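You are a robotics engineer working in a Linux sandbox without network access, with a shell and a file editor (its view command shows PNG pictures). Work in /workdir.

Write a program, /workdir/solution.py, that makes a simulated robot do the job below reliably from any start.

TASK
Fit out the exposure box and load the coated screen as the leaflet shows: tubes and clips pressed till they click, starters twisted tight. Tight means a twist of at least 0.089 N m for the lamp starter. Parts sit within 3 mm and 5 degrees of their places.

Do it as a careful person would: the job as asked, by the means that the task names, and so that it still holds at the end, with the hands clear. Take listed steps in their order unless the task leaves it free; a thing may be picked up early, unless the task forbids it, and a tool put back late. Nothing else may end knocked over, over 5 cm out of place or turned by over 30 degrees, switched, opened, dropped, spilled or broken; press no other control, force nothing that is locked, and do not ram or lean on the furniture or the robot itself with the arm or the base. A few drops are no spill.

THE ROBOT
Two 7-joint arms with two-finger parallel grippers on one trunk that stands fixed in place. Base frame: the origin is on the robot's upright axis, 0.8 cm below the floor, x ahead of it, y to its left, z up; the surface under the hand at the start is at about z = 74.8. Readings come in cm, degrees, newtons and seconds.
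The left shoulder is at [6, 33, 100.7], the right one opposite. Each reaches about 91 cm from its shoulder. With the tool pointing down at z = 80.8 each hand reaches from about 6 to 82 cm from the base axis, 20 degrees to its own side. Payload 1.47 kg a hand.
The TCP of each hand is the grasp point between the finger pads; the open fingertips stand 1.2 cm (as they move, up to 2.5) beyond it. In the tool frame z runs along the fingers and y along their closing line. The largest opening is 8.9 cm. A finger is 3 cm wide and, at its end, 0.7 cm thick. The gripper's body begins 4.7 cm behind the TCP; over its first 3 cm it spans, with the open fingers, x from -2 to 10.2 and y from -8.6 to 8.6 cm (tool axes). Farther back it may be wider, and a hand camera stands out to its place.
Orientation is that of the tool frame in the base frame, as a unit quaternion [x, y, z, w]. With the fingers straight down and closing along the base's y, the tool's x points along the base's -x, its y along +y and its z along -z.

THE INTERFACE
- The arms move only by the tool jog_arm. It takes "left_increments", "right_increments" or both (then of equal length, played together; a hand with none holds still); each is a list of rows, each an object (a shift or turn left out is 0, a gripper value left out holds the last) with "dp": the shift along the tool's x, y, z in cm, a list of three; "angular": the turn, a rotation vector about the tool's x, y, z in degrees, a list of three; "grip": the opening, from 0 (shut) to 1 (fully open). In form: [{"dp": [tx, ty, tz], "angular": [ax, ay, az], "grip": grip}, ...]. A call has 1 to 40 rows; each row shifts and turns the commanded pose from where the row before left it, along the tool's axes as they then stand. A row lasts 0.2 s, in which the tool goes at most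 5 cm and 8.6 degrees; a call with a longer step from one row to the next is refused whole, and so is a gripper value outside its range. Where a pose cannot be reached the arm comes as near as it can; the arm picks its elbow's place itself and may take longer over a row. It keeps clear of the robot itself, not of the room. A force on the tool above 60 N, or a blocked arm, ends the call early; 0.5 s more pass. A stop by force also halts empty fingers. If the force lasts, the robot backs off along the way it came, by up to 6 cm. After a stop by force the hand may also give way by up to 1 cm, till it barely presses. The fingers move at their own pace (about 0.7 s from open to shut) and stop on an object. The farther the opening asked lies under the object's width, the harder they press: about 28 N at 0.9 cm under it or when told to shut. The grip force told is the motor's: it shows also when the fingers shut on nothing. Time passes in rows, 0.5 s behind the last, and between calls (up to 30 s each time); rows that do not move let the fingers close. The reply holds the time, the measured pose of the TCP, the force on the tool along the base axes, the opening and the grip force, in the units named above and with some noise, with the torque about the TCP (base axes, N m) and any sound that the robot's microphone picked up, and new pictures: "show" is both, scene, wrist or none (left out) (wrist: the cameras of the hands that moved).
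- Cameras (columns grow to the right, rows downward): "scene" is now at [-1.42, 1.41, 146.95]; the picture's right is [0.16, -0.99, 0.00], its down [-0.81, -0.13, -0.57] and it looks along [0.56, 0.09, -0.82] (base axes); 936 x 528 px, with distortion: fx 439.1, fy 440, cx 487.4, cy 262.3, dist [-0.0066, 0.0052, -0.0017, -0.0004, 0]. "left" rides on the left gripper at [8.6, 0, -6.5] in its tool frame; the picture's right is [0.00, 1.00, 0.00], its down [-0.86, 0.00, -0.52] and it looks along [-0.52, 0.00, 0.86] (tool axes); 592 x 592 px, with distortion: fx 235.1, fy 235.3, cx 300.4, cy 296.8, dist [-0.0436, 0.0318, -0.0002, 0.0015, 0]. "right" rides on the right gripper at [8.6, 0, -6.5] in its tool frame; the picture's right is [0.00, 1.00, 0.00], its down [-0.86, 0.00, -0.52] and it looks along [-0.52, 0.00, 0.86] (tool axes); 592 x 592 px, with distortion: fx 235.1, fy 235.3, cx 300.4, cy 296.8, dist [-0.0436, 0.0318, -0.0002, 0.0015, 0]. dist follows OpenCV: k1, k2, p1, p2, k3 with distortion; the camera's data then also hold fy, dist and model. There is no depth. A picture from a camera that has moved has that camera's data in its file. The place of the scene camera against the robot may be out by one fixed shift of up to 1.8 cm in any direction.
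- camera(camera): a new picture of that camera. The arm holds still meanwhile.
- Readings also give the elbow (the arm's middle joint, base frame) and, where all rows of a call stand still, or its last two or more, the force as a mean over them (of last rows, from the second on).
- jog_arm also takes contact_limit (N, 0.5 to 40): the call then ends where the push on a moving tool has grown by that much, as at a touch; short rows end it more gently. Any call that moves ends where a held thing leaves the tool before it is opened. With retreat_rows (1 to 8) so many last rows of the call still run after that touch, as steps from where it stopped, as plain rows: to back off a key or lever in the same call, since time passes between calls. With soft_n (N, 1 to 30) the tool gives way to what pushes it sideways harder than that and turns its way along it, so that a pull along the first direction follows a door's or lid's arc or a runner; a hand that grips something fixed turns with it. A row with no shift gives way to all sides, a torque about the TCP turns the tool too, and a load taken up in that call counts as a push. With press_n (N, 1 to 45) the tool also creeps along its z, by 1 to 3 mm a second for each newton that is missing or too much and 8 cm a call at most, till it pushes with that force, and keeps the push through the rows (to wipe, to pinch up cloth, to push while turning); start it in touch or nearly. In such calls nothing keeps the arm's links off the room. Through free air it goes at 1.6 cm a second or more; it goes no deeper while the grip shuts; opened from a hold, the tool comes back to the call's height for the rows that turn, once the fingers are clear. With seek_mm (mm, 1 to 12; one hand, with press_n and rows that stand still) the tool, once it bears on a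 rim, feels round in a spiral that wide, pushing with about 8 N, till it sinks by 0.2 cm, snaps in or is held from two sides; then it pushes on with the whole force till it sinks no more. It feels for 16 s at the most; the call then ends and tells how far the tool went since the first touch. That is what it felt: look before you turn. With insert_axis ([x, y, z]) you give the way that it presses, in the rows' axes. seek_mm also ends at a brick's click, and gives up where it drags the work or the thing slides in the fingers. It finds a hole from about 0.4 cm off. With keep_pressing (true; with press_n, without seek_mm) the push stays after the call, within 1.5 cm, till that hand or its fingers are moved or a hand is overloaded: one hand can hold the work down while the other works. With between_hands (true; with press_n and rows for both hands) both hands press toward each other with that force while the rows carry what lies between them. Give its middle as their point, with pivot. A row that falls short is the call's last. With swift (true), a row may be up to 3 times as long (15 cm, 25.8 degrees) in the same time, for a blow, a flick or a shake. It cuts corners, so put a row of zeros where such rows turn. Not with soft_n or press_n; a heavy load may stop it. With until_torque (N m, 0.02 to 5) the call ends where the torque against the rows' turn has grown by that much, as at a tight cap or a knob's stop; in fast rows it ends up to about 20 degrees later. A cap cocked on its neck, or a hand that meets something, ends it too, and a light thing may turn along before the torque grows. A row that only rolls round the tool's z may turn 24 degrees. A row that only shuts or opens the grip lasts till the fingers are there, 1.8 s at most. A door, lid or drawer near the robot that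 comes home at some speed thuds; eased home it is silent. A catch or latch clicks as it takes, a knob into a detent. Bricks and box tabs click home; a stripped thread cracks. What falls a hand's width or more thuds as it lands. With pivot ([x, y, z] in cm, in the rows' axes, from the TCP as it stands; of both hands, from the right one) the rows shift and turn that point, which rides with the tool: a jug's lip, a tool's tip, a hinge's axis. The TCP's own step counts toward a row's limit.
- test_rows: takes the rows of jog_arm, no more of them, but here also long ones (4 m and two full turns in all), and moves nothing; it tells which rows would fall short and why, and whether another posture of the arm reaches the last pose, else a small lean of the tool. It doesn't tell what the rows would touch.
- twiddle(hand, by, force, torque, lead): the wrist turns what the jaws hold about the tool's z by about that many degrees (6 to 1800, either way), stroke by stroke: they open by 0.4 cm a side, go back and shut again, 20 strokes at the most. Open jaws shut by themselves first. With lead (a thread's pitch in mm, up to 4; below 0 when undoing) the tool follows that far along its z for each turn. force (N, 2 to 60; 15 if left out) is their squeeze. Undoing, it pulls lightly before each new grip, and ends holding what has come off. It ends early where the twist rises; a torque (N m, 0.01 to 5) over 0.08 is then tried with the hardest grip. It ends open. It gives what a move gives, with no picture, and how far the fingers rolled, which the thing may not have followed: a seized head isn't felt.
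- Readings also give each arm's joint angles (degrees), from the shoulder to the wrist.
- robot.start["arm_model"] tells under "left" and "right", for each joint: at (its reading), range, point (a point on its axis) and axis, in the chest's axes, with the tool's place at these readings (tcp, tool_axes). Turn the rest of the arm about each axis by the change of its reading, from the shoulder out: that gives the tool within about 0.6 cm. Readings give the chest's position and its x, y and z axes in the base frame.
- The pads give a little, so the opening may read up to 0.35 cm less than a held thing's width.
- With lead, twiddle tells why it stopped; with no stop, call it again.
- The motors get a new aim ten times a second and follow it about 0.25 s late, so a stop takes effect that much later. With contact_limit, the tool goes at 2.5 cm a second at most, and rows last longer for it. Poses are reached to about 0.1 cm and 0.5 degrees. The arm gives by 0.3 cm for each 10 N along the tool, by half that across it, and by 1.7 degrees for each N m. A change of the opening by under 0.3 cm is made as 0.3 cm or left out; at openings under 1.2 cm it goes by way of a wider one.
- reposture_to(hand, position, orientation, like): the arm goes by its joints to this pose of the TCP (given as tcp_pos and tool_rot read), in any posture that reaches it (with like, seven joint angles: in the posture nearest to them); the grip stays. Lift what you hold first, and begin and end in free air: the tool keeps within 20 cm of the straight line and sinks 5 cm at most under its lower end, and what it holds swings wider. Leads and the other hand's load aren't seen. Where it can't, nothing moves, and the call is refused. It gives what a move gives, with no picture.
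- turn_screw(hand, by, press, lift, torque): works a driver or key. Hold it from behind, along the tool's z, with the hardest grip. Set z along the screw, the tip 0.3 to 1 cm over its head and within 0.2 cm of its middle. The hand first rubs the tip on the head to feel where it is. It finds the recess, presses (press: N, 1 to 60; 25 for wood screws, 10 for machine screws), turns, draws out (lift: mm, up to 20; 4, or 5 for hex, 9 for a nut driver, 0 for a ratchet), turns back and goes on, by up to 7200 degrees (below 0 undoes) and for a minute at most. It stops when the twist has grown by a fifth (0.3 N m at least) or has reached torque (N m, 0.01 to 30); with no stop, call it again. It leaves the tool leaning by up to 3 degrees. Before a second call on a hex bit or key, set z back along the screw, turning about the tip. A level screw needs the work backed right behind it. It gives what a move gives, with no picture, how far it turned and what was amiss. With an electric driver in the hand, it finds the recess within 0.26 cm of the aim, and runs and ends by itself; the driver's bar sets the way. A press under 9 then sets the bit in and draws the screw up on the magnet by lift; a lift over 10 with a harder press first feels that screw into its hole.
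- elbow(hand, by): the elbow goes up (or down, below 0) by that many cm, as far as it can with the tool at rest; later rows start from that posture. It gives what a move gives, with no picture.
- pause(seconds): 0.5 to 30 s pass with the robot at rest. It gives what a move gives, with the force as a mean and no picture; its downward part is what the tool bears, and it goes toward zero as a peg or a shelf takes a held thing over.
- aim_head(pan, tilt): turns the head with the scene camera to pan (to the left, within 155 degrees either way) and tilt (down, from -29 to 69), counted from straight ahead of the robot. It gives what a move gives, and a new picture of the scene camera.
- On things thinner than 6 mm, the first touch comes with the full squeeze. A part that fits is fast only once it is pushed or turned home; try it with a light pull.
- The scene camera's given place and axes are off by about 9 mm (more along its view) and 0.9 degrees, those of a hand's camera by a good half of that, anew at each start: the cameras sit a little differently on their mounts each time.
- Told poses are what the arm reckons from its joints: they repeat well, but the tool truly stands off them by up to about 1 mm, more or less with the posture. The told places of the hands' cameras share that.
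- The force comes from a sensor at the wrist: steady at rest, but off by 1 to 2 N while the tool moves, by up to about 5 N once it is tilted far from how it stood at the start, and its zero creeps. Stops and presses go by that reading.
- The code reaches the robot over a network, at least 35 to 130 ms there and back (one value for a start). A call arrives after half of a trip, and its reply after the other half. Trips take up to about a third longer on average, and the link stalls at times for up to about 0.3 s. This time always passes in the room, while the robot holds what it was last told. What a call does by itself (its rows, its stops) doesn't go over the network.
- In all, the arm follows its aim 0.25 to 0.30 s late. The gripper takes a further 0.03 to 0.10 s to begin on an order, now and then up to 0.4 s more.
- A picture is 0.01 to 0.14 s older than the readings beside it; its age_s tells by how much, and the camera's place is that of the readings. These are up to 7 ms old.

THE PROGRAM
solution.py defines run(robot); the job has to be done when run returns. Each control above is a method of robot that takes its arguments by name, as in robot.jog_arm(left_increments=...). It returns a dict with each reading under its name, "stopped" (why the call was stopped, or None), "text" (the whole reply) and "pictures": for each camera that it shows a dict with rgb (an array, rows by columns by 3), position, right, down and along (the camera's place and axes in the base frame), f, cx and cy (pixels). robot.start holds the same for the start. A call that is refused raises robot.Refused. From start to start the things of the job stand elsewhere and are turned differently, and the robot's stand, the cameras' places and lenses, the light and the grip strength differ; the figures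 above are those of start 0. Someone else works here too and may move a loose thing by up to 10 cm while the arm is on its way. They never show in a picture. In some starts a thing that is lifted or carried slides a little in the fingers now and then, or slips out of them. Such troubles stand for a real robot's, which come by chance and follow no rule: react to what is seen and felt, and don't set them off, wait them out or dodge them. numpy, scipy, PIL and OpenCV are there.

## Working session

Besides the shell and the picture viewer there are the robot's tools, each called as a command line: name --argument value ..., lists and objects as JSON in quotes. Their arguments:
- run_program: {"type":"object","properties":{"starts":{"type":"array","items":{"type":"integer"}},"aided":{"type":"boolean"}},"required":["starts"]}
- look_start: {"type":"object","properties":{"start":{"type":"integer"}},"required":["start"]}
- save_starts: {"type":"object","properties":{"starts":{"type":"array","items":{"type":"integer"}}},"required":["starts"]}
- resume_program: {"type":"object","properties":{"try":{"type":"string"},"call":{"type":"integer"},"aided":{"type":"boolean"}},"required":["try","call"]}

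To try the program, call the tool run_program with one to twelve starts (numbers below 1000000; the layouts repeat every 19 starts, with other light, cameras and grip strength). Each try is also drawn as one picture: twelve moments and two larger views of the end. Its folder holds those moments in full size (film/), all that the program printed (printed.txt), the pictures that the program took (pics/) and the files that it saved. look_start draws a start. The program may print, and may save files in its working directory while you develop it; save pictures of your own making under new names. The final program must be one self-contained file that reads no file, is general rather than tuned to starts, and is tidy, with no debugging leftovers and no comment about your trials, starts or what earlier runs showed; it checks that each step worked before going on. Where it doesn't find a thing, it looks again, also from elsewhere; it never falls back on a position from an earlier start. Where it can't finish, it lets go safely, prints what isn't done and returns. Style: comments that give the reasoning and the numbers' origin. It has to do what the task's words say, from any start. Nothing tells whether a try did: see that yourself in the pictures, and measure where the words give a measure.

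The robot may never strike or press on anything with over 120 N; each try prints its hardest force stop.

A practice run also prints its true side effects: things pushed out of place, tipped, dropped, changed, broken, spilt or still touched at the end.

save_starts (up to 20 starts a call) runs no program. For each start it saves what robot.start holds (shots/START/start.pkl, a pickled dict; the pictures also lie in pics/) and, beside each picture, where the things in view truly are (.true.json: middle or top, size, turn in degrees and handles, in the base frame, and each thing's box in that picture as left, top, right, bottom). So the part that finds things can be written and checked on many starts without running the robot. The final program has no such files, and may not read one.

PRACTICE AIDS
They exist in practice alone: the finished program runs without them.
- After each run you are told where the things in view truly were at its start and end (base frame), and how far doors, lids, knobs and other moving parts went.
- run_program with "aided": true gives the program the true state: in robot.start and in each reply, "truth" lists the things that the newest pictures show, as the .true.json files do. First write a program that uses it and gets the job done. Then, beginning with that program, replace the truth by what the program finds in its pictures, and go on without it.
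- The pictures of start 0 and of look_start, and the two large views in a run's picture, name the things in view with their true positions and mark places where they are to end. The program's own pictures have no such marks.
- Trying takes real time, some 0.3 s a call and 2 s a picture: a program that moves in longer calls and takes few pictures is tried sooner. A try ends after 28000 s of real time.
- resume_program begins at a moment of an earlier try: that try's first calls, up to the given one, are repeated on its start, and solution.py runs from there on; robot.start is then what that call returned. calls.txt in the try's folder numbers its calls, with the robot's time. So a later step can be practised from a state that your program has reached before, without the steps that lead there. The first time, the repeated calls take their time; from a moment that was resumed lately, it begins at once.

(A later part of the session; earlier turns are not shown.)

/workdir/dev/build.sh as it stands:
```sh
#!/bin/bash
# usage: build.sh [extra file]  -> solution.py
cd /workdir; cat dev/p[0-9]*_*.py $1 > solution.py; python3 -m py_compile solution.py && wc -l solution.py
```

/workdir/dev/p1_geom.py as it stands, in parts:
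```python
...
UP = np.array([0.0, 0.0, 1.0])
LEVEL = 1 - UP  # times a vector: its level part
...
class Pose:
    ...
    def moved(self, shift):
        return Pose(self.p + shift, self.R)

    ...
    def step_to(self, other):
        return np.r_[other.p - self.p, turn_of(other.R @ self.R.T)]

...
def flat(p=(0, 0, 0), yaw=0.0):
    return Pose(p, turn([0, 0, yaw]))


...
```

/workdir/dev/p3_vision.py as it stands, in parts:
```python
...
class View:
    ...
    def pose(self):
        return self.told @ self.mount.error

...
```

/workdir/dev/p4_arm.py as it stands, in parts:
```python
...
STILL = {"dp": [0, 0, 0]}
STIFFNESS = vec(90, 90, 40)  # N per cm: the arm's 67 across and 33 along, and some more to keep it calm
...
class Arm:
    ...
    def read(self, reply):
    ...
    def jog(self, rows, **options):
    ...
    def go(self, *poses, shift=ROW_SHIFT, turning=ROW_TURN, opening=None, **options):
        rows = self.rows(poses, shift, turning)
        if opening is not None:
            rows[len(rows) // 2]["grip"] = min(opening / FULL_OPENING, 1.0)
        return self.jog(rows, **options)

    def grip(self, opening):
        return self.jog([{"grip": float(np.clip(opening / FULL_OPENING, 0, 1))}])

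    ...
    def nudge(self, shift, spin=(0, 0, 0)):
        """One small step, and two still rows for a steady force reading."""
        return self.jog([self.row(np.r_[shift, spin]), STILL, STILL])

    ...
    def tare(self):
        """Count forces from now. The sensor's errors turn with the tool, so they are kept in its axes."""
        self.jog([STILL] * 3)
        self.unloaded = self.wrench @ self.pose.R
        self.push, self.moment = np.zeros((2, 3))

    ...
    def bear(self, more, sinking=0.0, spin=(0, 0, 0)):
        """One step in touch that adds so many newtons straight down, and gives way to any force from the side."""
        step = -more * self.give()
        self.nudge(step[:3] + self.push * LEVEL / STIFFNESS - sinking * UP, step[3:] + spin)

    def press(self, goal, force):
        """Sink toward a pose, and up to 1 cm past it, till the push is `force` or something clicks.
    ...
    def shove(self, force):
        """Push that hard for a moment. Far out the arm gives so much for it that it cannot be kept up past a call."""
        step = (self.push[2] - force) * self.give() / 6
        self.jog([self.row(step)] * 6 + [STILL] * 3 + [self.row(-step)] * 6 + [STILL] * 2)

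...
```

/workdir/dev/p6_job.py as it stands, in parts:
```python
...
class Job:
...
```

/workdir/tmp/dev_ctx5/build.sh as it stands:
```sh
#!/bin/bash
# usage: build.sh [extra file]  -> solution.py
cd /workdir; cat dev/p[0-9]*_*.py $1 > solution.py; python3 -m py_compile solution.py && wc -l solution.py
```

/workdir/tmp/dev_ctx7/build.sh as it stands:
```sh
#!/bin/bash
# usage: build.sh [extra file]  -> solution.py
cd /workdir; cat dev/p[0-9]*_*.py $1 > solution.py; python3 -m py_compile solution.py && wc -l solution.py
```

```bash
cd /workdir; cat > dev/forces.py <<'E'
import re,glob,sys,numpy as np
for f in sorted(glob.glob('/workdir/data/%s_*/log.txt'%sys.argv[1])):
    L=[l for l in open(f).read().split('\n') if l.startswith('[')]; out=[]; cl=[]; kind=None
    for i,l in enumerate(L):
        if 'seat_tube' in l: kind='t'; lv=len(re.match(r'\[.*?\]( *)',l).group(1)); n0=None
        elif 'seat_clip' in l: kind='c'; lv=len(re.match(r'\[.*?\]( *)',l).group(1)); n0=None
        m=re.match(r'\[(\d+) .*?\]( *)=> (\S+) .*F \[(.*?)\]',l)
        if kind and m:
            if len(m.group(2))==lv+1:
                F=float(m.group(4).split()[2])
                if kind=='t': out.append('%.0f%s'%(F,'' if m.group(3)=='True' else 'x'))
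                else: cl.append('%.0f+%d%s'%(F,int(m.group(1))-n0,'' if m.group(3)=='True' else 'x'))
                kind=None
            else: n0=int(m.group(1))
    print(f[14:25],' '.join(out[:8]).ljust(34),'|',' '.join(cl[:8]))
E
python3 dev/forces.py '0[23][2456]' | grep -v "^032_start[34]"; cat dev/dry.py | head -40; cat dev/setup_dry.py; sed -n '/^def aimed/,/^def /p;/^def yaw_and_lean/,/^def \|^class/p' dev/p1_geom.py
```

```text
024_start0/ 8 5 5                              | 
024_start20 5 4 21                             | 
024_start22 5 2 1                              | 
024_start25 6 4 27x 10                         | 
025_start20 -0 9 24                            | 5+0 5+0 0+0 3+0
025_start23 12 18 16                           | 20+0 27+0 40+0 18+0
025_start25 7 5 5                              | 36+0 30+0 27+0 37+0
025_start27 15 3 11                            | 21+0 20+0 21+0 14+0
025_start28 5 17 16                            | 7+0 0+0 0+0
025_start29 3 5 14                             | 8+0 10+2x 7+2x 46+0x 1+0x 0+0x 2+0x 5+0x
025_start31                                    | 
025_start33 3 7 5                              | 20+0 26+0 12+0 0+0
026_start38 17 22 13                           | 0+0 3+0 1+0 6+0
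026_start39 22 27x 10 22                       | 
026_start40 13 12 24                           | 32+0 27+0 26+0 37+0
026_start41 28x 12 11                          | 16+0 15+0 20+0 24+0
026_start42 27x 26x 26x 3x 26x 8 10 28x        | 3+0 0+0 6+0 1+0
026_start43 6 5 23                             | 4+0 -0+0 -2+0 6+0
026_start44 6 6 3                              | 
026_start45 7 20 27                            | 19+0 18+0x 19+0x 21+0x 8+0 18+0 25+0
032_start51 10 -0 13                           | 37+0 31+0 19+0x 20+0x 20+0x 19+0x 19+0x 19+0x
032_start53 3 2 5                              | 16+0 19+0x 19+0x 19+0x 21+0x 10+0 13+0 10+0
032_start55 2 2 7                              | 0+0 30+0 25+0 18+0
032_start59 28 7 7                             | 38+0 21+0 15+0 26+0
035_start46 13 8 9                             | 0+0 13+0 12+0 12+0
035_start48 3x 28 13 3                         | 16+3 17+3 15+3 14+3
035_start50 24 7 9                             | 15+1 13+4 15+2 15+1
035_start51 9 14 4                             | 14+2 14+3 13+3 16+2
035_start52 5 4 4                              | 8+0 7+0 0+0 0+0
035_start53 24 20 4                            | 15+1 15+0 12+0 0+0
035_start54 4 24 4                             | 14+1 15+0 11+0 15+3
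035_start56 6 1 4                              | 15+1 16+1 15+0 16+4x 16+4x 17+4x 15+4x 16+4x
036_start56 4 8 17                             | 15+1 16+1 15+1 10+2
036_start57 26x 6 8 11                         | 12+3 8+3 13+3 9+3
036_start58 14 11 4                            | 14+3 16+2 15+2 15+0
036_start60 18 4 9                             | 18+3 13+3 13+3 14+3
036_start62 25 12 14                           | 14+1 15+1 15+1 13+2
036_start63 17 8 4                             | 13+3 15+3 14+4 15+2
036_start64 14 13 17                           | -0+0 13+2 15+2 15+3
036_start65 5 19 22                            | 11+2 11+3 16+2 14+1
036_start66 -0 8 5                             | 15+2 16+2 16+3 13+3
036_start67 28x 26x 26x 27x 29x 27x 27x 26x    | 
"""planner dry run on the true layouts: no vision, no physics"""
import sys,time; sys.path.insert(0,'/workdir/dev')
from lib import *
class Rb: pass
def truth(s):
    T={}
    for c in ('scene','left','right'):
        for t in json.load(open(f'/workdir/shots/{s}/pics/000_{c}.true.json'))['things']: T[t['name'],tuple(t['centre'])]=t
    return list(T.values())
for s in map(int,sys.argv[1:]):
    r=Rb(); r.start=pickle.load(open(f'/workdir/shots/{s}/start.pkl','rb')); J=Job(r); B=J.bench; P=J.planner; t0=time.time()
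    T=truth(s); B.box=from_truth(T[0]); B.loose=[from_truth(t) for t in T[1:]]
    for p in B.loose:
        if p.kind is not TUBE and p.kind is not STARTER: p.pose.p[2]=max(p.pose.p[2],B.level)
    yw=[heading(p.pose.axis) for p in B.loose if p.kind is TUBE][0]+90
    F=flat(B.box.pose.p,yw); ext=F.local(B.box.pose(B.box.cloud))[:,0].max()
    B.fixtures.append(LEAFLET.at(F@flat([ext+8,0,0])@LEAFLET.rests[0])); B.note_spots()
    for a in J.arms: a.pose=J.rest_pose(a)
    out=[]; vp=[len(P.viewpoints(a,B.box.pose([0,0,4]),34)) for a in J.arms]
    def go(a,goal):
        try:
            ps=P.route(a,goal); a.pose=goal; return ps[0].p[2]-B.level
        except Trouble: a.pose=goal; out.append('NOROUTE'); return 0
    for kind in ORDER:
        out.append('|'+kind.name.split()[1][:2])
        for n in range(9):
            if all(x in B.fitted for x in kind.seats): break
            try: m=P.next_move(kind)
            except Trouble as e:
                out.append('FAIL')
                for x in kind.seats:
                    if x not in B.fitted: B.fitted[x]=kind.at(B.base(kind).pose@x)
                break
            a=m.take.arm; tool=m.take.pose@m.take.hold.tool; a.width=m.take.opening
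            go(a,J.aside(a,B.over(tool,9))); a.pose=tool.moved(3*UP); B.loose.remove(m.part)
            a=m.put.arm; a.part=m.part; a.grasp=m.put.hold.tool.inv(); a.width=m.put.hold.width
            t2=m.put.pose@m.put.hold.tool; pose=t2.moved((kind.lead+3)*UP)
            h=go(a,pose.moved(UP*max(B.level+9.2-pose(a.grasp(m.part.cloud))[:,2].min(),0))); a.part=None; m.part.pose=m.put.pose
            if m.seat: B.fitted[m.seat]=m.part
            else: B.loose.append(m.part)
"""planner dry run on the true layouts: no vision, no physics"""
import sys,time; sys.path.insert(0,'/workdir/dev')
from lib import *
class Rb: pass
def truth(s):
    T={}
    for c in ('scene','left','right'):
        for t in json.load(open(f'/workdir/shots/{s}/pics/000_{c}.true.json'))['things']: T[t['name'],tuple(t['centre'])]=t
    return list(T.values())
def setup(s):
    r=Rb(); r.start=pickle.load(open(f'/workdir/shots/{s}/start.pkl','rb')); J=Job(r); B=J.bench; P=J.planner; t0=time.time()
    T=truth(s); B.box=from_truth(T[0]); B.loose=[from_truth(t) for t in T[1:]]
    for p in B.loose:
        if p.kind is not TUBE and p.kind is not STARTER: p.pose.p[2]=max(p.pose.p[2],B.level)
    yw=[heading(p.pose.axis) for p in B.loose if p.kind is TUBE][0]+90
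    F=flat(B.box.pose.p,yw); ext=F.local(B.box.pose(B.box.cloud))[:,0].max()
    B.fixtures.append(LEAFLET.at(F@flat([ext+8,0,0])@LEAFLET.rests[0])); B.note_spots()
    for a in J.arms: a.pose=J.rest_pose(a)
    return J,B,P
def aimed(p, yaw, lean=(0, 0)):
    """Tool pose, fingers down, with its camera facing `yaw`, leant about its level x and y axes.

    A positive lean about y brings the camera's side of the hand up."""
    return Pose(p, turn([0, 0, yaw]) @ turn([lean[0], lean[1], 0]) @ np.diag([-1.0, 1.0, -1.0]))


def yaw_and_lean(pose):
def yaw_and_lean(pose):
    """The inverse of aimed()."""
    lean = swing(-UP, pose.axis)
    yaw = heading(turn(-lean) @ -pose.R[:, 0])
    return yaw, (turn([0, 0, -yaw]) @ lean)[:2]


class Block:
```

```bash
cd /workdir; grep -A0 " pick \| place \|=> False off\|=> True off" runs/036_start67/log.txt | cut -c1-170; for r in 036_start57 035_start54 032_start47 026_start42; do echo $r; awk '/===== lamp tube/,/===== lamp starter/' data/$r/log.txt | grep " place \|=> .* F \[.*\(click\|M\)\|heard" | cut -c1-150; done
```

```text
[33 87 p15]  pick lamp tube@[ 41.13 -10.28  76.71] opt(left c0.7 lean0 op3.2 [ 41.13 -10.28  76.71]) opt(left c0.3 lean0 op3.2 [51.18 28.89 77.91])
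--
[49 141 p17]  place opt(left c0.3 lean0 op3.2 [51.18 28.89 77.91]) P[-3.   0.   3.1]
--
[78 178 p19]    => False off [ 0.07  0.03 -0.06] F [-4.2  1.2 28. ] M [-0.13  0.09 -0.03] 
--
[115 223 p21]    => False off [ 0.07  0.03 -0.09] F [-2.9  0.7 26.3] M [-0.08  0.09 -0.07] 
--
[152 269 p23]    => False off [ 0.02  0.01 -0.16] F [-3.4  0.7 26.2] M [-0.15  0.05 -0.07] 
--
[188 313 p25]    => False off [-0.02 -0.02 -0.1 ] F [-1.9 -0.6 26.8] M [0.09 0.06 0.19] 
--
[223 371 p30]  pick lamp tube@[50.55 -9.73 76.71] opt(left c0.7 lean0 op3.2 [50.55 -9.73 76.71]) opt(left c0.3 lean0 op3.2 [51.18 28.87 77.87])
--
[239 402 p32]  place opt(left c0.3 lean0 op3.2 [51.18 28.87 77.87]) P[-3.   0.   3.1]
--
[266 438 p34]    => False off [ 0.06  0.02 -0.07] F [-2.4 -0.4 29.1] M [0.   0.02 0.01] 
--
[303 483 p36]    => False off [ 0.05 -0.01 -0.12] F [-2.5  1.1 27.2] M [-0.14 -0.01 -0.02] 
--
[339 527 p38]    => False off [ 0.04  0.   -0.14] F [-3.4  0.9 27.3] M [-0.19 -0.   -0.02] 
--
[377 573 p40]    => False off [ 0.   -0.04 -0.17] F [-2.1  0.  26.4] M [0.01 0.07 0.06] 
--
[413 636 p45]  pick lamp tube@[ 41.14 -10.14  76.72] opt(left c0.6 lean0 op3.2 [ 41.14 -10.14  76.72]) opt(left c0.3 lean0 op3.2 [51.19 28.88 77.9 ])
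--
[429 668 p47]  place opt(left c0.3 lean0 op3.2 [51.19 28.88 77.9 ]) P[-3.   0.   3.1]
--
[457 706 p49]    => False off [ 0.06 -0.07 -0.07] F [-3.1  0.7 29. ] M [-0.11  0.07 -0.2 ] 
--
[496 755 p51]    => False off [ 0.03 -0.02 -0.12] F [-2.5  1.3 27.2] M [-0.02  0.11 -0.03] 
--
[533 800 p53]    => False off [-0.03  0.   -0.16] F [-3.1  0.1 27.7] M [ 0.15  0.1  -0.15] 
--
[570 846 p55]    => False off [ 0.05  0.01 -0.17] F [-3.7  1.  28.2] M [ 0.19  0.1  -0.14] 
--
[603 905 p60]  pick lamp tube@[50.54 -9.7  76.72] opt(left c0.6 lean0 op3.2 [50.54 -9.7  76.72]) opt(left c2.1 lean0 op3.2 [57.35 29.58 77.91])
--
[619 936 p62]  place opt(left c2.1 lean0 op3.2 [57.35 29.58 77.91]) P[-3.   6.2  3.1]
--
[648 973 p64]    => False off [-0.    0.05 -0.01] F [-2.4  0.2 26.3] M [0.11 0.01 0.  ] 
--
[689 1022 p66]    => False off [-0.    0.11 -0.06] F [-1.1  0.5 27.6] M [ 0.02 -0.    0.17] 
--
[730 1072 p68]    => False off [ 0.04  0.03 -0.07] F [-1.2  0.7 26.9] M [-0.01  0.04 -0.02] 
--
[765 1114 p70]    => False off [-0.01 -0.04 -0.09] F [-1.4  0.3 26.5] M [-0.04  0.   -0.05] 
--
[800 1176 p75]  pick lamp tube@[50.51 -9.74 76.71] opt(left c0.7 lean0 op3.2 [50.51 -9.74 76.71]) opt(left c2.1 lean0 op3.2 [57.34 29.62 77.88])
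--
[816 1208 p77]  place opt(left c2.1 lean0 op3.2 [57.34 29.62 77.88]) P[-3.   6.2  3.1]
--
[845 1248 p79]    => False off [-0.03 -0.02 -0.02] F [-1.8  0.4 26.7] M [ 0.1   0.09 -0.01] 
--
[886 1297 p81]    => False off [ 0.06  0.01 -0.08] F [-1.6 -0.2 26.1] M [-0.01  0.03 -0.04] 
--
[924 1343 p83]    => False off [-0.04 -0.01 -0.1 ] F [-1.7 -0.3 26.8] M [ 0.08 -0.03 -0.2 ] 
--
[961 1388 p85]    => False off [-0.04  0.01 -0.12] F [ 0.3 -0.  26.4] M [-0.04 -0.02  0.01] 
--
[995 1450 p90]  pick lamp tube@[ 45.81 -10.02  76.71] opt(left c0.7 lean0 op3.2 [ 45.81 -10.02  76.71]) opt(left c2.4 lean0 op3.2 [45.03 28.08 77.88])
--
[1011 1482 p92]  place opt(left c2.4 lean0 op3.2 [45.03 28.08 77.88]) P[-3.  -6.2  3.1]
--
[1040 1519 p94]    => False off [ 0.04 -0.01 -0.02] F [-2.6   1.1  26.91] M [-0.01  0.01 -0.09] 
--
[1078 1566 p96]    => False off [ 0.07 -0.05 -0.13] F [-1.2 -0.1 27.1] M [ 0.04  0.1  -0.04] 
--
[1119 1616 p98]    => False off [ 0.01  0.   -0.25] F [-2.51  1.2  26.6 ] M [-0.    0.11  0.02] 
--
[1157 1662 p100]    => False off [-0.04 -0.06 -0.18] F [-3.4  0.3 27.9] M [-0.07  0.14 -0.07] 
--
[1192 1722 p105]  pick lamp tube@[ 41.12 -10.25  76.7 ] opt(left c0.7 lean0 op3.2 [ 41.12 -10.25  76.7 ]) opt(left c2.5 lean0 op3.2 [45.04 28.13 77.91])
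--
[1208 1753 p107]  place opt(left c2.5 lean0 op3.2 [45.04 28.13 77.91]) P[-3.  -6.2  3.1]
--
[1237 1792 p109]    => False off [ 0.02  0.   -0.1 ] F [-2.3  0.3 26.6] M [ 0.08 -0.   -0.17] 
--
[1277 1840 p111]    => False off [ 0.04  0.02 -0.22] F [-3.2  1.1 26.2] M [0.1  0.04 0.03] 
--
[1298 1866 p113]    => False off [0.05 0.02 1.64] F [ 0.7 -2.6  3.7] M [ 0.35  0.02 -0.06] 
--
[1327 1902 p115]    => False off [ 0.03 -0.01 -0.1 ] F [-3.1  1.3 28.9] M [-0.05  0.03 -0.03] 
--
[1361 1963 p120]  pick lamp tube@[ 45.85 -10.    76.7 ] opt(left c0.7 lean0 op3.2 [ 45.85 -10.    76.7 ]) opt(left c4.3 lean0 op3.2 [51.18 28.84 77.87])
--
[1377 1994 p122]  place opt(left c4.3 lean0 op3.2 [51.18 28.84 77.87]) P[-3.   0.   3.1]
--
[1406 2031 p124]    => False off [-0.01  0.02 -0.08] F [-3.   0.7 26.5] M [-0.14  0.02 -0.03] 
--
[1442 2075 p126]    => False off [ 0.01  0.02 -0.12] F [-3.2 -0.4 27.5] M [-0.16  0.12 -0.05] 
--
[1479 2120 p128]    => False off [-0.01  0.   -0.12] F [-3.4  0.9 26.7] M [-0.2   0.02 -0.06] 
--
[1515 2164 p130]    => False off [-0.04 -0.06 -0.11] F [-1.6 -0.2 27.2] M [-0.11  0.05 -0.01] 
--
[1551 2225 p135]  pick lamp tube@[ 41.11 -10.24  76.71] opt(left c0.7 lean0 op3.2 [ 41.11 -10.24  76.71]) opt(left c4.3 lean0 op3.2 [51.2  28.87 77.88])
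--
[1567 2256 p137]  place opt(left c4.3 lean0 op3.2 [51.2  28.87 77.88]) P[-3.   0.   3.1]
--
[1596 2296 p139]    => False off [ 0.03 -0.02 -0.07] F [-2.  -0.3 26.3] M [-0.02  0.09 -0.03] 
--
[1634 2341 p141]    => False off [-0.02 -0.01 -0.16] F [-2.6  1.5 27. ] M [-0.04  0.07 -0.08] 
--
[1675 2391 p143]    => False off [ 0.02  0.01 -0.23] F [-2.5  1.1 27.3] M [ 0.17  0.13 -0.01] 
--
[1699 2420 p145]    => False off [-0.02  0.04  1.64] F [-0.   2.2  4.4] M [-0.38 -0.08  0.04] 
--
[1723 2469 p150]  pick lamp tube@[50.54 -9.66 76.73] opt(right c2.1 lean15 op3.2 [50.54 -9.66 76.73]) opt(right c3.2 lean15 op3.2 [45.03 28.09 77.88])
--
[1737 2492 p152]  place opt(right c3.2 lean15 op3.2 [45.03 28.09 77.88]) P[-3.  -6.2  3.1]
--
[1769 2535 p154]    => False off [ 0.03 -0.02 -0.05] F [-0.09  1.8  26.7 ] M [0.38 0.02 0.08] 
--
[1808 2582 p156]    => False off [ 0.01  0.05 -0.07] F [-0.3   1.2  26.21] M [ 0.33 -0.03  0.04] 
036_start57
[49 145 p17]  place opt(left c0.4 lean0 op3.2 [43.6  22.38 77.9 ]) P[-3.   0.   3.1]
[70 173 p19]     => 0.05 F [-1.2  1.6  5.6] click False
[77 182 p19]     => 0.04 F [-3.7  1.5 26.3] click False
[77 182 p19]    => False off [-0.03 -0.02  0.04] F [-3.7  1.5 26.3] M [ 0.14  0.28 -0.23] 
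[105 218 p21]     heard: snap
[105 218 p21]     => 0.01 F [-1.8  1.7  5.9] click True
[105 218 p21]     => 0.01 F [-1.8  1.7  5.9] click True
[105 218 p21]    => True off [0.   0.02 0.01] F [-1.8  1.7  5.9] M [ 0.02  0.01 -0.06] 
[123 243 p23]  place opt(left c2.1 lean0 op3.2 [42.93 16.24 77.93]) P[-3.  -6.2  3.1]
[144 270 p25]     => 0.06 F [-0.3  0.   3.9] click False
[145 272 p25]     heard: snap
[145 272 p25]     => 0.05 F [-1.9  0.6  8. ] click True
[145 272 p25]    => True off [ 0.01 -0.03  0.05] F [-1.9  0.6  8. ] M [ 0.03 -0.05 -0.  ] 
[164 297 p27]  place opt(left c2.2 lean0 op3.2 [44.24 28.59 77.95]) P[-3.   6.2  3.1]
[185 326 p29]     => 0.00 F [-0.8  0.9  4.3] click False
[187 329 p29]     heard: snap
[187 329 p29]     => -0.01 F [-2.3  1.1 11.4] click True
[187 329 p29]    => True off [ 0.03 -0.01 -0.01] F [-2.3  1.1 11.4] M [-0.   -0.14 -0.01] 
035_start54
[49 138 p17]  place opt(left c0.9 lean0 op3.2 [43.48 29.42 76.58]) P[-3.   0.   3.1]
[67 163 p19]     heard: snap
[67 163 p19]     => 0.02 F [-1.   1.1  4.5] click True
[67 163 p19]     => 0.02 F [-1.   1.1  4.5] click True
[67 163 p19]    => True off [ 0.01 -0.02  0.02] F [-1.   1.1  4.5] M [-0.05  0.03 -0.02] 
[87 194 p21]  place opt(right c2.0 lean0 op3.2 [43.14 23.31 76.6 ]) P[-3.  -6.2  3.1]
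[108 222 p23]     => 0.00 F [ 0.7 -1.   3.3] click False
[116 231 p23]     heard: snap
[116 231 p23]     => -0.01 F [ 1.7  0.9 24. ] click True
[116 231 p23]    => True off [-0.    0.01 -0.01] F [ 1.7  0.9 24. ] M [0.18 0.13 0.03] 
[140 272 p25]  place opt(left c2.7 lean0 op3.2 [43.77 35.56 76.64]) P[-3.   6.2  3.1]
[161 300 p27]     heard: snap
[161 300 p27]     => -0.01 F [-1.3  0.6  3.7] click True
[161 300 p27]     => -0.01 F [-1.3  0.6  3.7] click True
[161 300 p27]    => True off [ 0.03  0.03 -0.01] F [-1.3  0.6  3.7] M [ 0.17  0.12 -0.  ] 
032_start47
[49 143 p17]  place opt(left c0.6 lean0 op3.2 [48.99 28.18 76.42]) P[-3.   0.   3.1]
[67 169 p19]     => 0.05 F [-0.3 -0.4  3.1] click False
[78 183 p19]     => -0.05 F [-1.3  -0.4  26.29] click False
[78 183 p19]    => False off [-0.05 -0.03 -0.05] F [-1.3  -0.4  26.29] M [0.14 0.03 0.03] 
[110 224 p21]     => -0.06 F [-1.1  0.4  3.9] click False
[122 239 p21]     => -0.14 F [-2.51  0.7  29.49] click False
[122 239 p21]    => False off [ 0.    0.02 -0.14] F [-2.51  0.7  29.49] M [-0.21  0.02 -0.03] 
[155 281 p23]     => -0.06 F [ 1.7 -0.   4.2] click False
[157 284 p23]     heard: snap
[157 284 p23]     => -0.05 F [1.3 2.9 8.3] click True
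[157 284 p23]    => True off [ 0.05  0.09 -0.05] F [1.3 2.9 8.3] M [ 0.12  0.09 -0.09] 
[178 313 p25]  place opt(left c2.0 lean0 op3.2 [54.82 29.68 76.47]) P[-3.   6.2  3.1]
[199 342 p27]     => 0.01 F [-0.2 -0.1  3.6] click False
[201 345 p27]     heard: snap
[201 345 p27]     => -0.02 F [-0.6 -0.2  6.5] click True
[201 345 p27]    => True off [ 0.04  0.02 -0.02] F [-0.6 -0.2  6.5] M [0.76 0.22 0.05] 
[221 373 p29]  place opt(left c3.0 lean0 op3.2 [42.89 26.52 76.44]) P[-3.  -6.2  3.1]
[242 402 p31]     => 0.00 F [-1.3 -0.3  3.7] click False
[243 403 p31]     heard: snap
[243 403 p31]     => 0.01 F [-2.4 -0.1  7.6] click True
[243 403 p31]    => True off [ 0.01 -0.01  0.01] F [-2.4 -0.1  7.6] M [ 0.26  0.15 -0.  ] 
026_start42
[51 133 p17]  place opt(right c0.1 lean0 op3.2 [59.37 -1.6  77.8 ]) P[-3.   0.   3.1]
[72 161 p19]     => -0.01 F [ 0.3 -0.4  3.4] click False
[86 178 p19]     => -0.07 F [-4.  -2.2 26.8] click False
[86 178 p19]    => False off [ 0.08 -0.05 -0.07] F [-4.  -2.2 26.8] M [-0.03  0.48 -0.1 ] 
[118 217 p21]     => -0.00 F [ 0.  -0.3  3.4] click False
[132 234 p21]     => -0.11 F [-5.8 -3.6 26.5] click False
[132 234 p21]    => False off [ 0.1  -0.02 -0.11] F [-5.8 -3.6 26.5] M [-0.05  0.33 -0.03] 
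[136 239 p21]    heard: snap
[143 248 p21]    heard: pop
[166 276 p23]     => -0.08 F [-1.  -1.4  4.8] click False
[179 291 p23]     => -0.12 F [-3.19 -2.5  26.  ] click False
[179 291 p23]    => False off [ 0.05  0.   -0.12] F [-3.19 -2.5  26.  ] M [0.01 0.41 0.14] 
[202 320 p25]     => 1.79 F [ 1.3 -0.1  3.2] click False
[202 320 p25]    => False off [0.04 0.04 1.79] F [ 1.3 -0.1  3.2] M [ 0.04  0.3  -0.01] 
[233 382 p30]  place opt(left c0.1 lean0 op3.2 [59.1  -1.85 77.79]) P[-3.   0.   3.1]
[251 405 p32]     => 0.03 F [-1.5  1.2  4. ] click False
[265 421 p32]     => 0.01 F [-5.   3.9 26.1] click False
[265 421 p32]    => False off [ 0.08 -0.03  0.01] F [-5.   3.9 26.1] M [ 0.09  0.2  -0.08] 
[269 426 p32]    heard: snap
[276 436 p32]    heard: pop
[298 462 p34]     => 0.03 F [-0.9  0.3  4.6] click False
[299 464 p34]     heard: snap
[299 464 p34]     => 0.05 F [-1.  0.  8.] click True
[299 464 p34]    => True off [ 0.01 -0.02  0.05] F [-1.  0.  8.] M [ 0.03  0.04 -0.02] 
[321 498 p36]  place opt(right c1.9 lean0 op3.2 [57.77 -7.75 77.85]) P[-3.  -6.2  3.1]
[342 526 p38]     => -0.02 F [ 0.1 -1.9  4.2] click False
[345 530 p38]     heard: snap
[345 530 p38]     => -0.04 F [-2.9 -3.6  9.6] click True
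[345 530 p38]    => True off [ 0.1  -0.02 -0.04] F [-2.9 -3.6  9.6] M [-0.06  0.05 -0.11] 
[365 556 p40]  place opt(right c2.0 lean0 op3.2 [60.2   4.36 77.83]) P[-3.   6.2  3.1]
[387 585 p42]     => -0.02 F [-0.9 -0.6  5.7] click False
[402 603 p42]     => -0.04 F [-3.8  -2.3  28.19] click False
[402 603 p42]    => False off [ 0.05 -0.04 -0.04] F [-3.8  -2.3  28.19] M [-0.08  0.28  0.01] 
[434 643 p44]     => -0.02 F [0.4 0.8 3.3] click False
[449 661 p44]     => -0.10 F [-2.5 -2.  26.5] click False
[449 661 p44]    => False off [ 0.08 -0.02 -0.1 ] F [-2.5 -2.  26.5] M [-0.03  0.46  0.03] 
[454 667 p44]    heard: snap
[460 675 p44]    heard: pop
[481 700 p46]     => -0.07 F [-0.5 -0.3  3.4] click False
[497 719 p46]     => -0.11 F [-4.  -2.8 27.5] click False
[497 719 p46]    => False off [ 0.04  0.03 -0.11] F [-4.  -2.8 27.5] M [-0.01  0.39 -0.02] 
[534 765 p48]     => -0.11 F [ 1.3 -0.6  3.8] click False
[548 782 p48]     => -0.14 F [-4.1 -3.7 26.8] click False
[548 782 p48]    => False off [ 0.12  0.03 -0.14] F [-4.1 -3.7 26.8] M [-0.08  0.37 -0.01] 
[553 788 p48]    heard: snap
[559 796 p48]    heard: pop
[583 850 p53]  place opt(left c1.9 lean0 op3.2 [59.92  4.18 77.84]) P[-3.   6.2  3.1]
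[603 874 p55]     => -0.04 F [-1.3  1.2  3.6] click False
[604 875 p55]     heard: snap
[604 875 p55]     => 0.01 F [-1.   1.8  5.6] click True
[604 875 p55]    => True off [0.04 0.02 0.01] F [-1.   1.8  5.6] M [-0.01  0.02 -0.03] 
```

```bash
cd /workdir; cat > dev/x4.py <<'E'

np.set_printoptions(linewidth=200, precision=2, suppress=True)
def run(robot):
    job = Job(robot); a = job.arms[0]; p0 = a.pose
    def say(r): print(r['time_s'], p0.step_to(a.pose), a.push, a.moment, a.clicked, (r['stopped'] or '')[:50])
    say(a.jog([STILL] * 3))
    for force in (12, 22):
        for k, radius in enumerate([0, 0, 0.1, 0.16] + [0.22] * 7 + [0.12] * 3 + [0, 0]):
            miss = flat(p0.p, 52 * k)([radius, 0, 0]) - a.pose.p
            say(a.nudge(miss * LEVEL + (a.push - force * UP) / STIFFNESS * [0.5, 0.5, 1]))
            if a.clicked: return
    for force in (30, 37, 44, 52):
        a.shove(force); print(force); say(a.jog([STILL] * 2))
        if a.clicked: return
E
dev/build.sh dev/x4.py
```

```text
1876 solution.py
```

resume_program --try "runs/036_start67" --call 70 --aided true

```text
start 67: the program ran to its end; ended at 202 s after 28 calls; force stops 0; side effects: ex tube0 is still touched; picture: runs/037_start67/film.png
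truly, at the start (base frame, cm): exposure box middle [51.5, 25.8, 78.7], turned -83.0 degrees; acrylic pane middle [40.5, 65.8, 76.9], turned -87.0 degrees; coated screen middle [71.7, 68.6, 76.5], turned -169.0 degrees; pressure pad middle [72.7, -8.7, 78.2], turned -87.0 degrees; steel weight middle [62.2, 1.3, 78.5], turned 93.0 degrees; steel weight middle [62.6, -6.7, 78.5], turned 93.0 degrees; lamp tube middle [41.1, -10.3, 76.7], turned -87.0 degrees; lamp tube middle [45.8, -10.1, 76.7], turned -87.0 degrees; lamp tube middle [50.5, -9.8, 76.7], turned -87.0 degrees; lamp starter middle [58.9, 7.1, 75.8], turned -151.0 degrees; lamp starter middle [56.9, -3.7, 76.4], turned 101.0 degrees; lamp starter middle [56.5, -8.8, 77.2], turned 93.0 degrees; pane clip middle [57.3, -15.7, 76.3], turned -50.0 degrees; pane clip middle [60.3, -23.3, 76.3], turned 171.0 degrees; pane clip middle [63.3, -14.4, 76.3], turned 93.0 degrees; pane clip middle [71.4, -31.8, 75.7], turned 154.0 degrees
truly, at the end (base frame, cm): exposure box middle [51.5, 25.8, 78.7], turned -83.0 degrees; acrylic pane middle [40.5, 65.8, 76.9], turned -87.0 degrees; coated screen middle [71.7, 68.6, 76.5], turned -169.0 degrees; pressure pad middle [72.7, -8.7, 78.2], turned -87.0 degrees; steel weight middle [62.2, 1.3, 78.5], turned 93.0 degrees; steel weight middle [62.6, -6.7, 78.5], turned 93.0 degrees; lamp tube middle [51.2, 28.8, 77.9], turned -83.0 degrees; lamp tube middle [45.8, -10.1, 76.7], turned -87.0 degrees; lamp tube middle [50.5, -9.8, 76.7], turned -87.0 degrees; lamp starter middle [58.9, 7.1, 75.8], turned -151.0 degrees; lamp starter middle [56.9, -3.7, 76.4], turned 101.0 degrees; lamp starter middle [56.5, -8.8, 77.2], turned 93.0 degrees; pane clip middle [57.3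, -15.7, 76.3], turned -50.0 degrees; pane clip middle [60.3, -23.3, 76.3], turned 171.0 degrees; pane clip middle [63.3, -14.4, 76.3], turned 93.0 degrees; pane clip middle [71.4, -31.8, 75.7], turned 154.0 degrees
169.6 [0. 0. 0. 0. 0. 0.] [-0.5 -0.5  3.1] [0.28 0.04 0.03] False 
170.8 [ 0.   -0.01 -0.03 -0.32 -0.02 -0.08] [-2.2  0.3  7. ] [0.09 0.01 0.  ] False 
171.9 [ 0.   -0.01 -0.04 -0.24 -0.1   0.  ] [-3.6  0.4  9.8] [0.42 0.06 0.12] False 
173.1 [ 0.   -0.01 -0.05 -0.4  -0.11  0.  ] [-3.3 -1.   9.5] [0.   0.01 0.  ] False 
174.4 [-0.01  0.   -0.05 -0.47 -0.35 -0.07] [-1.7 -1.8 10.2] [0.03 0.02 0.06] False 
175.5 [-0.11  0.02 -0.08 -0.54 -0.44 -0.16] [ 0.9 -0.9  9. ] [ 0.01 -0.02 -0.08] False 
176.7 [-0.07 -0.07 -0.07 -0.47 -0.35  0.09] [-1.6  1.9 12.2] [-0.1   0.02 -0.08] False 
177.9 [ 0.01 -0.19 -0.12 -0.55 -0.28  0.09] [-3.4  2.1 12.4] [0.19 0.07 0.04] False 
179.1 [ 0.01 -0.19 -0.12 -0.56 -0.12 -0.08] [-7.4 -0.9 14.5] [0.04 0.06 0.05] False 
180.3 [ 0.01 -0.04 -0.13 -0.66  0.12 -0.16] [-8.  -5.  13.3] [-0.01  0.1   0.1 ] False 
181.4 [-0.02  0.09 -0.11 -0.73  0.04 -0.08] [-6.1 -4.9 12.4] [-0.19  0.09  0.06] False 
182.6 [-0.03  0.09 -0.11 -0.71 -0.29 -0.07] [-1.6 -5.   8.5] [-0.02  0.02  0.1 ] False 
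183.8 [-0.04  0.09 -0.11 -0.7  -0.45 -0.07] [-1.1 -3.  10.1] [-0.04  0.01  0.06] False 
185.0 [-0.04  0.1  -0.12 -0.7  -0.45 -0.07] [-1.4  0.3 11.8] [0.03 0.   0.01] False 
186.2 [-0.03  0.09 -0.13 -0.55 -0.28  0.  ] [-4.7  3.  13.5] [-0.25  0.04 -0.13] False 
187.3 [-0.01 -0.05 -0.17 -0.56 -0.12  0.  ] [-3.7  1.9 11.1] [ 0.    0.03 -0.06] False 
188.5 [-0.01 -0.06 -0.17 -0.55 -0.28  0.  ] [-3.2  0.7 10.9] [0.11 0.04 0.01] False 
189.7 [-0.01 -0.06 -0.18 -0.55 -0.28 -0.08] [-5.8 -0.8 17. ] [ 0.06  0.09 -0.02] False 
190.9 [-0.01 -0.06 -0.19 -0.55 -0.28 -0.08] [-6.6  0.1 18.8] [0.11 0.11 0.09] False 
192.1 [-0.01 -0.06 -0.2  -0.47 -0.35 -0.07] [-6.5 -3.3 20.4] [0.27 0.15 0.14] False 
193.2 [-0.02 -0.06 -0.21 -0.53 -0.6  -0.07] [-3.8 -4.2 19. ] [0.   0.07 0.05] False 
194.4 [-0.03 -0.06 -0.22 -0.6  -0.85 -0.07] [-0.6 -3.6 19.1] [0.06 0.01 0.08] False 
195.6 [-0.03 -0.06 -0.22 -0.59 -1.01 -0.07] [ 0.7 -1.9 18.6] [ 0.05  0.   -0.01] False 
196.8 [-0.03 -0.06 -0.22 -0.52 -0.76  0.  ] [-3.4  1.1 22.4] [-0.1   0.05 -0.07] False 
198.0 [-0.02 -0.06 -0.24 -0.47 -0.35 -0.07] [-9.8 -0.2 25.5] [0.26 0.15 0.08] False 
199.2 [-0.02 -0.06 -0.24 -0.55 -0.28 -0.08] [-9.6 -3.4 23.7] [0.22 0.15 0.17] False 
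200.3 [-0.02 -0.06 -0.25 -0.79 -0.37 -0.16] [-6.5 -7.9 20.3] [0.21 0.14 0.24] False 
201.5 [-0.04 -0.02 -0.26 -0.61 -0.69 -0.16] [-2.5 -8.4 20.3] [0.06 0.12 0.19] True
```

```bash
cd /workdir; cat > dev/x4.py <<'E'

np.set_printoptions(linewidth=200, precision=2, suppress=True)
def run(robot):
    job = Job(robot); a = job.arms[0]; p0 = a.pose
    def say(r): print(r['time_s'], p0.step_to(a.pose), a.push, a.moment, a.clicked, (r['stopped'] or '')[:50])
    say(a.jog([STILL] * 3))
    a.grip(2.6); a.go(p0.moved(2.2 * UP), shift=1); a.grip(0); a.tare()
    print(a.press(p0.moved(1.6 * UP), 3))
    for k in range(14):
        a.bear(2.5); print(p0.step_to(a.pose), a.push, a.moment, a.clicked)
        if a.clicked: return
    for force in (44, 52):
        a.shove(force); print(force); say(a.jog([STILL] * 2))
        if a.clicked: return
E
dev/build.sh dev/x4.py
```

```text
1876 solution.py
```

resume_program --try "runs/036_start67" --call 70

```text
start 67: the program ran to its end; ended at 192 s after 20 calls; force stops 0; side effects: ex tube0 is still touched; picture: runs/038_start67/film.png
truly, at the start (base frame, cm): exposure box middle [51.5, 25.8, 78.7], turned -83.0 degrees; acrylic pane middle [40.5, 65.8, 76.9], turned -87.0 degrees; coated screen middle [71.7, 68.6, 76.5], turned -169.0 degrees; pressure pad middle [72.7, -8.7, 78.2], turned -87.0 degrees; steel weight middle [62.2, 1.3, 78.5], turned 93.0 degrees; steel weight middle [62.6, -6.7, 78.5], turned 93.0 degrees; lamp tube middle [41.1, -10.3, 76.7], turned -87.0 degrees; lamp tube middle [45.8, -10.1, 76.7], turned -87.0 degrees; lamp tube middle [50.5, -9.8, 76.7], turned -87.0 degrees; lamp starter middle [58.9, 7.1, 75.8], turned -151.0 degrees; lamp starter middle [56.9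, -3.7, 76.4], turned 101.0 degrees; lamp starter middle [56.5, -8.8, 77.2], turned 93.0 degrees; pane clip middle [57.3, -15.7, 76.3], turned -50.0 degrees; pane clip middle [60.3, -23.3, 76.3], turned 171.0 degrees; pane clip middle [63.3, -14.4, 76.3], turned 93.0 degrees; pane clip middle [71.4, -31.8, 75.7], turned 154.0 degrees
truly, at the end (base frame, cm): exposure box middle [51.5, 25.8, 78.7], turned -83.0 degrees; acrylic pane middle [40.5, 65.8, 76.9], turned -87.0 degrees; coated screen middle [71.7, 68.6, 76.5], turned -169.0 degrees; pressure pad middle [72.7, -8.7, 78.2], turned -87.0 degrees; steel weight middle [62.2, 1.3, 78.5], turned 93.0 degrees; steel weight middle [62.6, -6.7, 78.5], turned 93.0 degrees; lamp tube middle [51.2, 28.9, 77.9], turned -83.0 degrees; lamp tube middle [45.8, -10.1, 76.7], turned -87.0 degrees; lamp tube middle [50.5, -9.8, 76.7], turned -87.0 degrees; lamp starter middle [58.9, 7.1, 75.8], turned -151.0 degrees; lamp starter middle [56.9, -3.7, 76.4], turned 101.0 degrees; lamp starter middle [56.5, -8.8, 77.2], turned 93.0 degrees; pane clip middle [57.3, -15.7, 76.3], turned -50.0 degrees; pane clip middle [60.3, -23.3, 76.3], turned 171.0 degrees; pane clip middle [63.3, -14.4, 76.3], turned 93.0 degrees; pane clip middle [71.4, -31.8, 75.7], turned 154.0 degrees
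169.6 [0. 0. 0. 0. 0. 0.] [-0.5 -0.5  3.1] [0.28 0.04 0.03] False 
-0.04999999999999716
[ 0.08  0.03  1.54  0.09 -0.08  0.  ] [-0.9  0.2  5.7] [ 0.1  -0.03 -0.  ] False
[ 0.06  0.02  1.53  0.01 -0.16  0.  ] [-0.4  0.6  7.1] [ 0.11 -0.02 -0.01] False
[ 0.07  0.02  1.53  0.02 -0.32  0.  ] [-1.2 -0.6 10.8] [0.13 0.02 0.02] False
[ 0.07  0.03  1.52 -0.01  0.16 -0.  ] [-1.4 -0.2 14.3] [ 0.19  0.04 -0.02] False
[ 0.07  0.02  1.52  0.01 -0.16  0.  ] [-1.6  0.3 17.4] [ 0.21  0.05 -0.02] False
[ 0.06  0.02  1.52  0.01 -0.16  0.  ] [-0.7  0.6 18.6] [ 0.24  0.04 -0.03] False
[ 0.07  0.01  1.52  0.24  0.1  -0.  ] [-2.2 -0.5 22.4] [0.07 0.05 0.07] False
[ 0.07  0.02  1.52  0.16  0.01 -0.  ] [-2.5 -0.  25.8] [ 0.19  0.07 -0.02] False
[ 0.06  0.02  1.52  0.17 -0.15  0.  ] [-1.6  0.4 26.9] [ 0.19  0.04 -0.04] False
[ 0.07  0.02  1.51  0.24  0.1  -0.  ] [-1.  -0.4 29.6] [ 0.12  0.06 -0.01] False
[ 0.07  0.01  1.51  0.24  0.1  -0.  ] [-3.3 -0.  33.9] [ 0.1   0.12 -0.01] True
```

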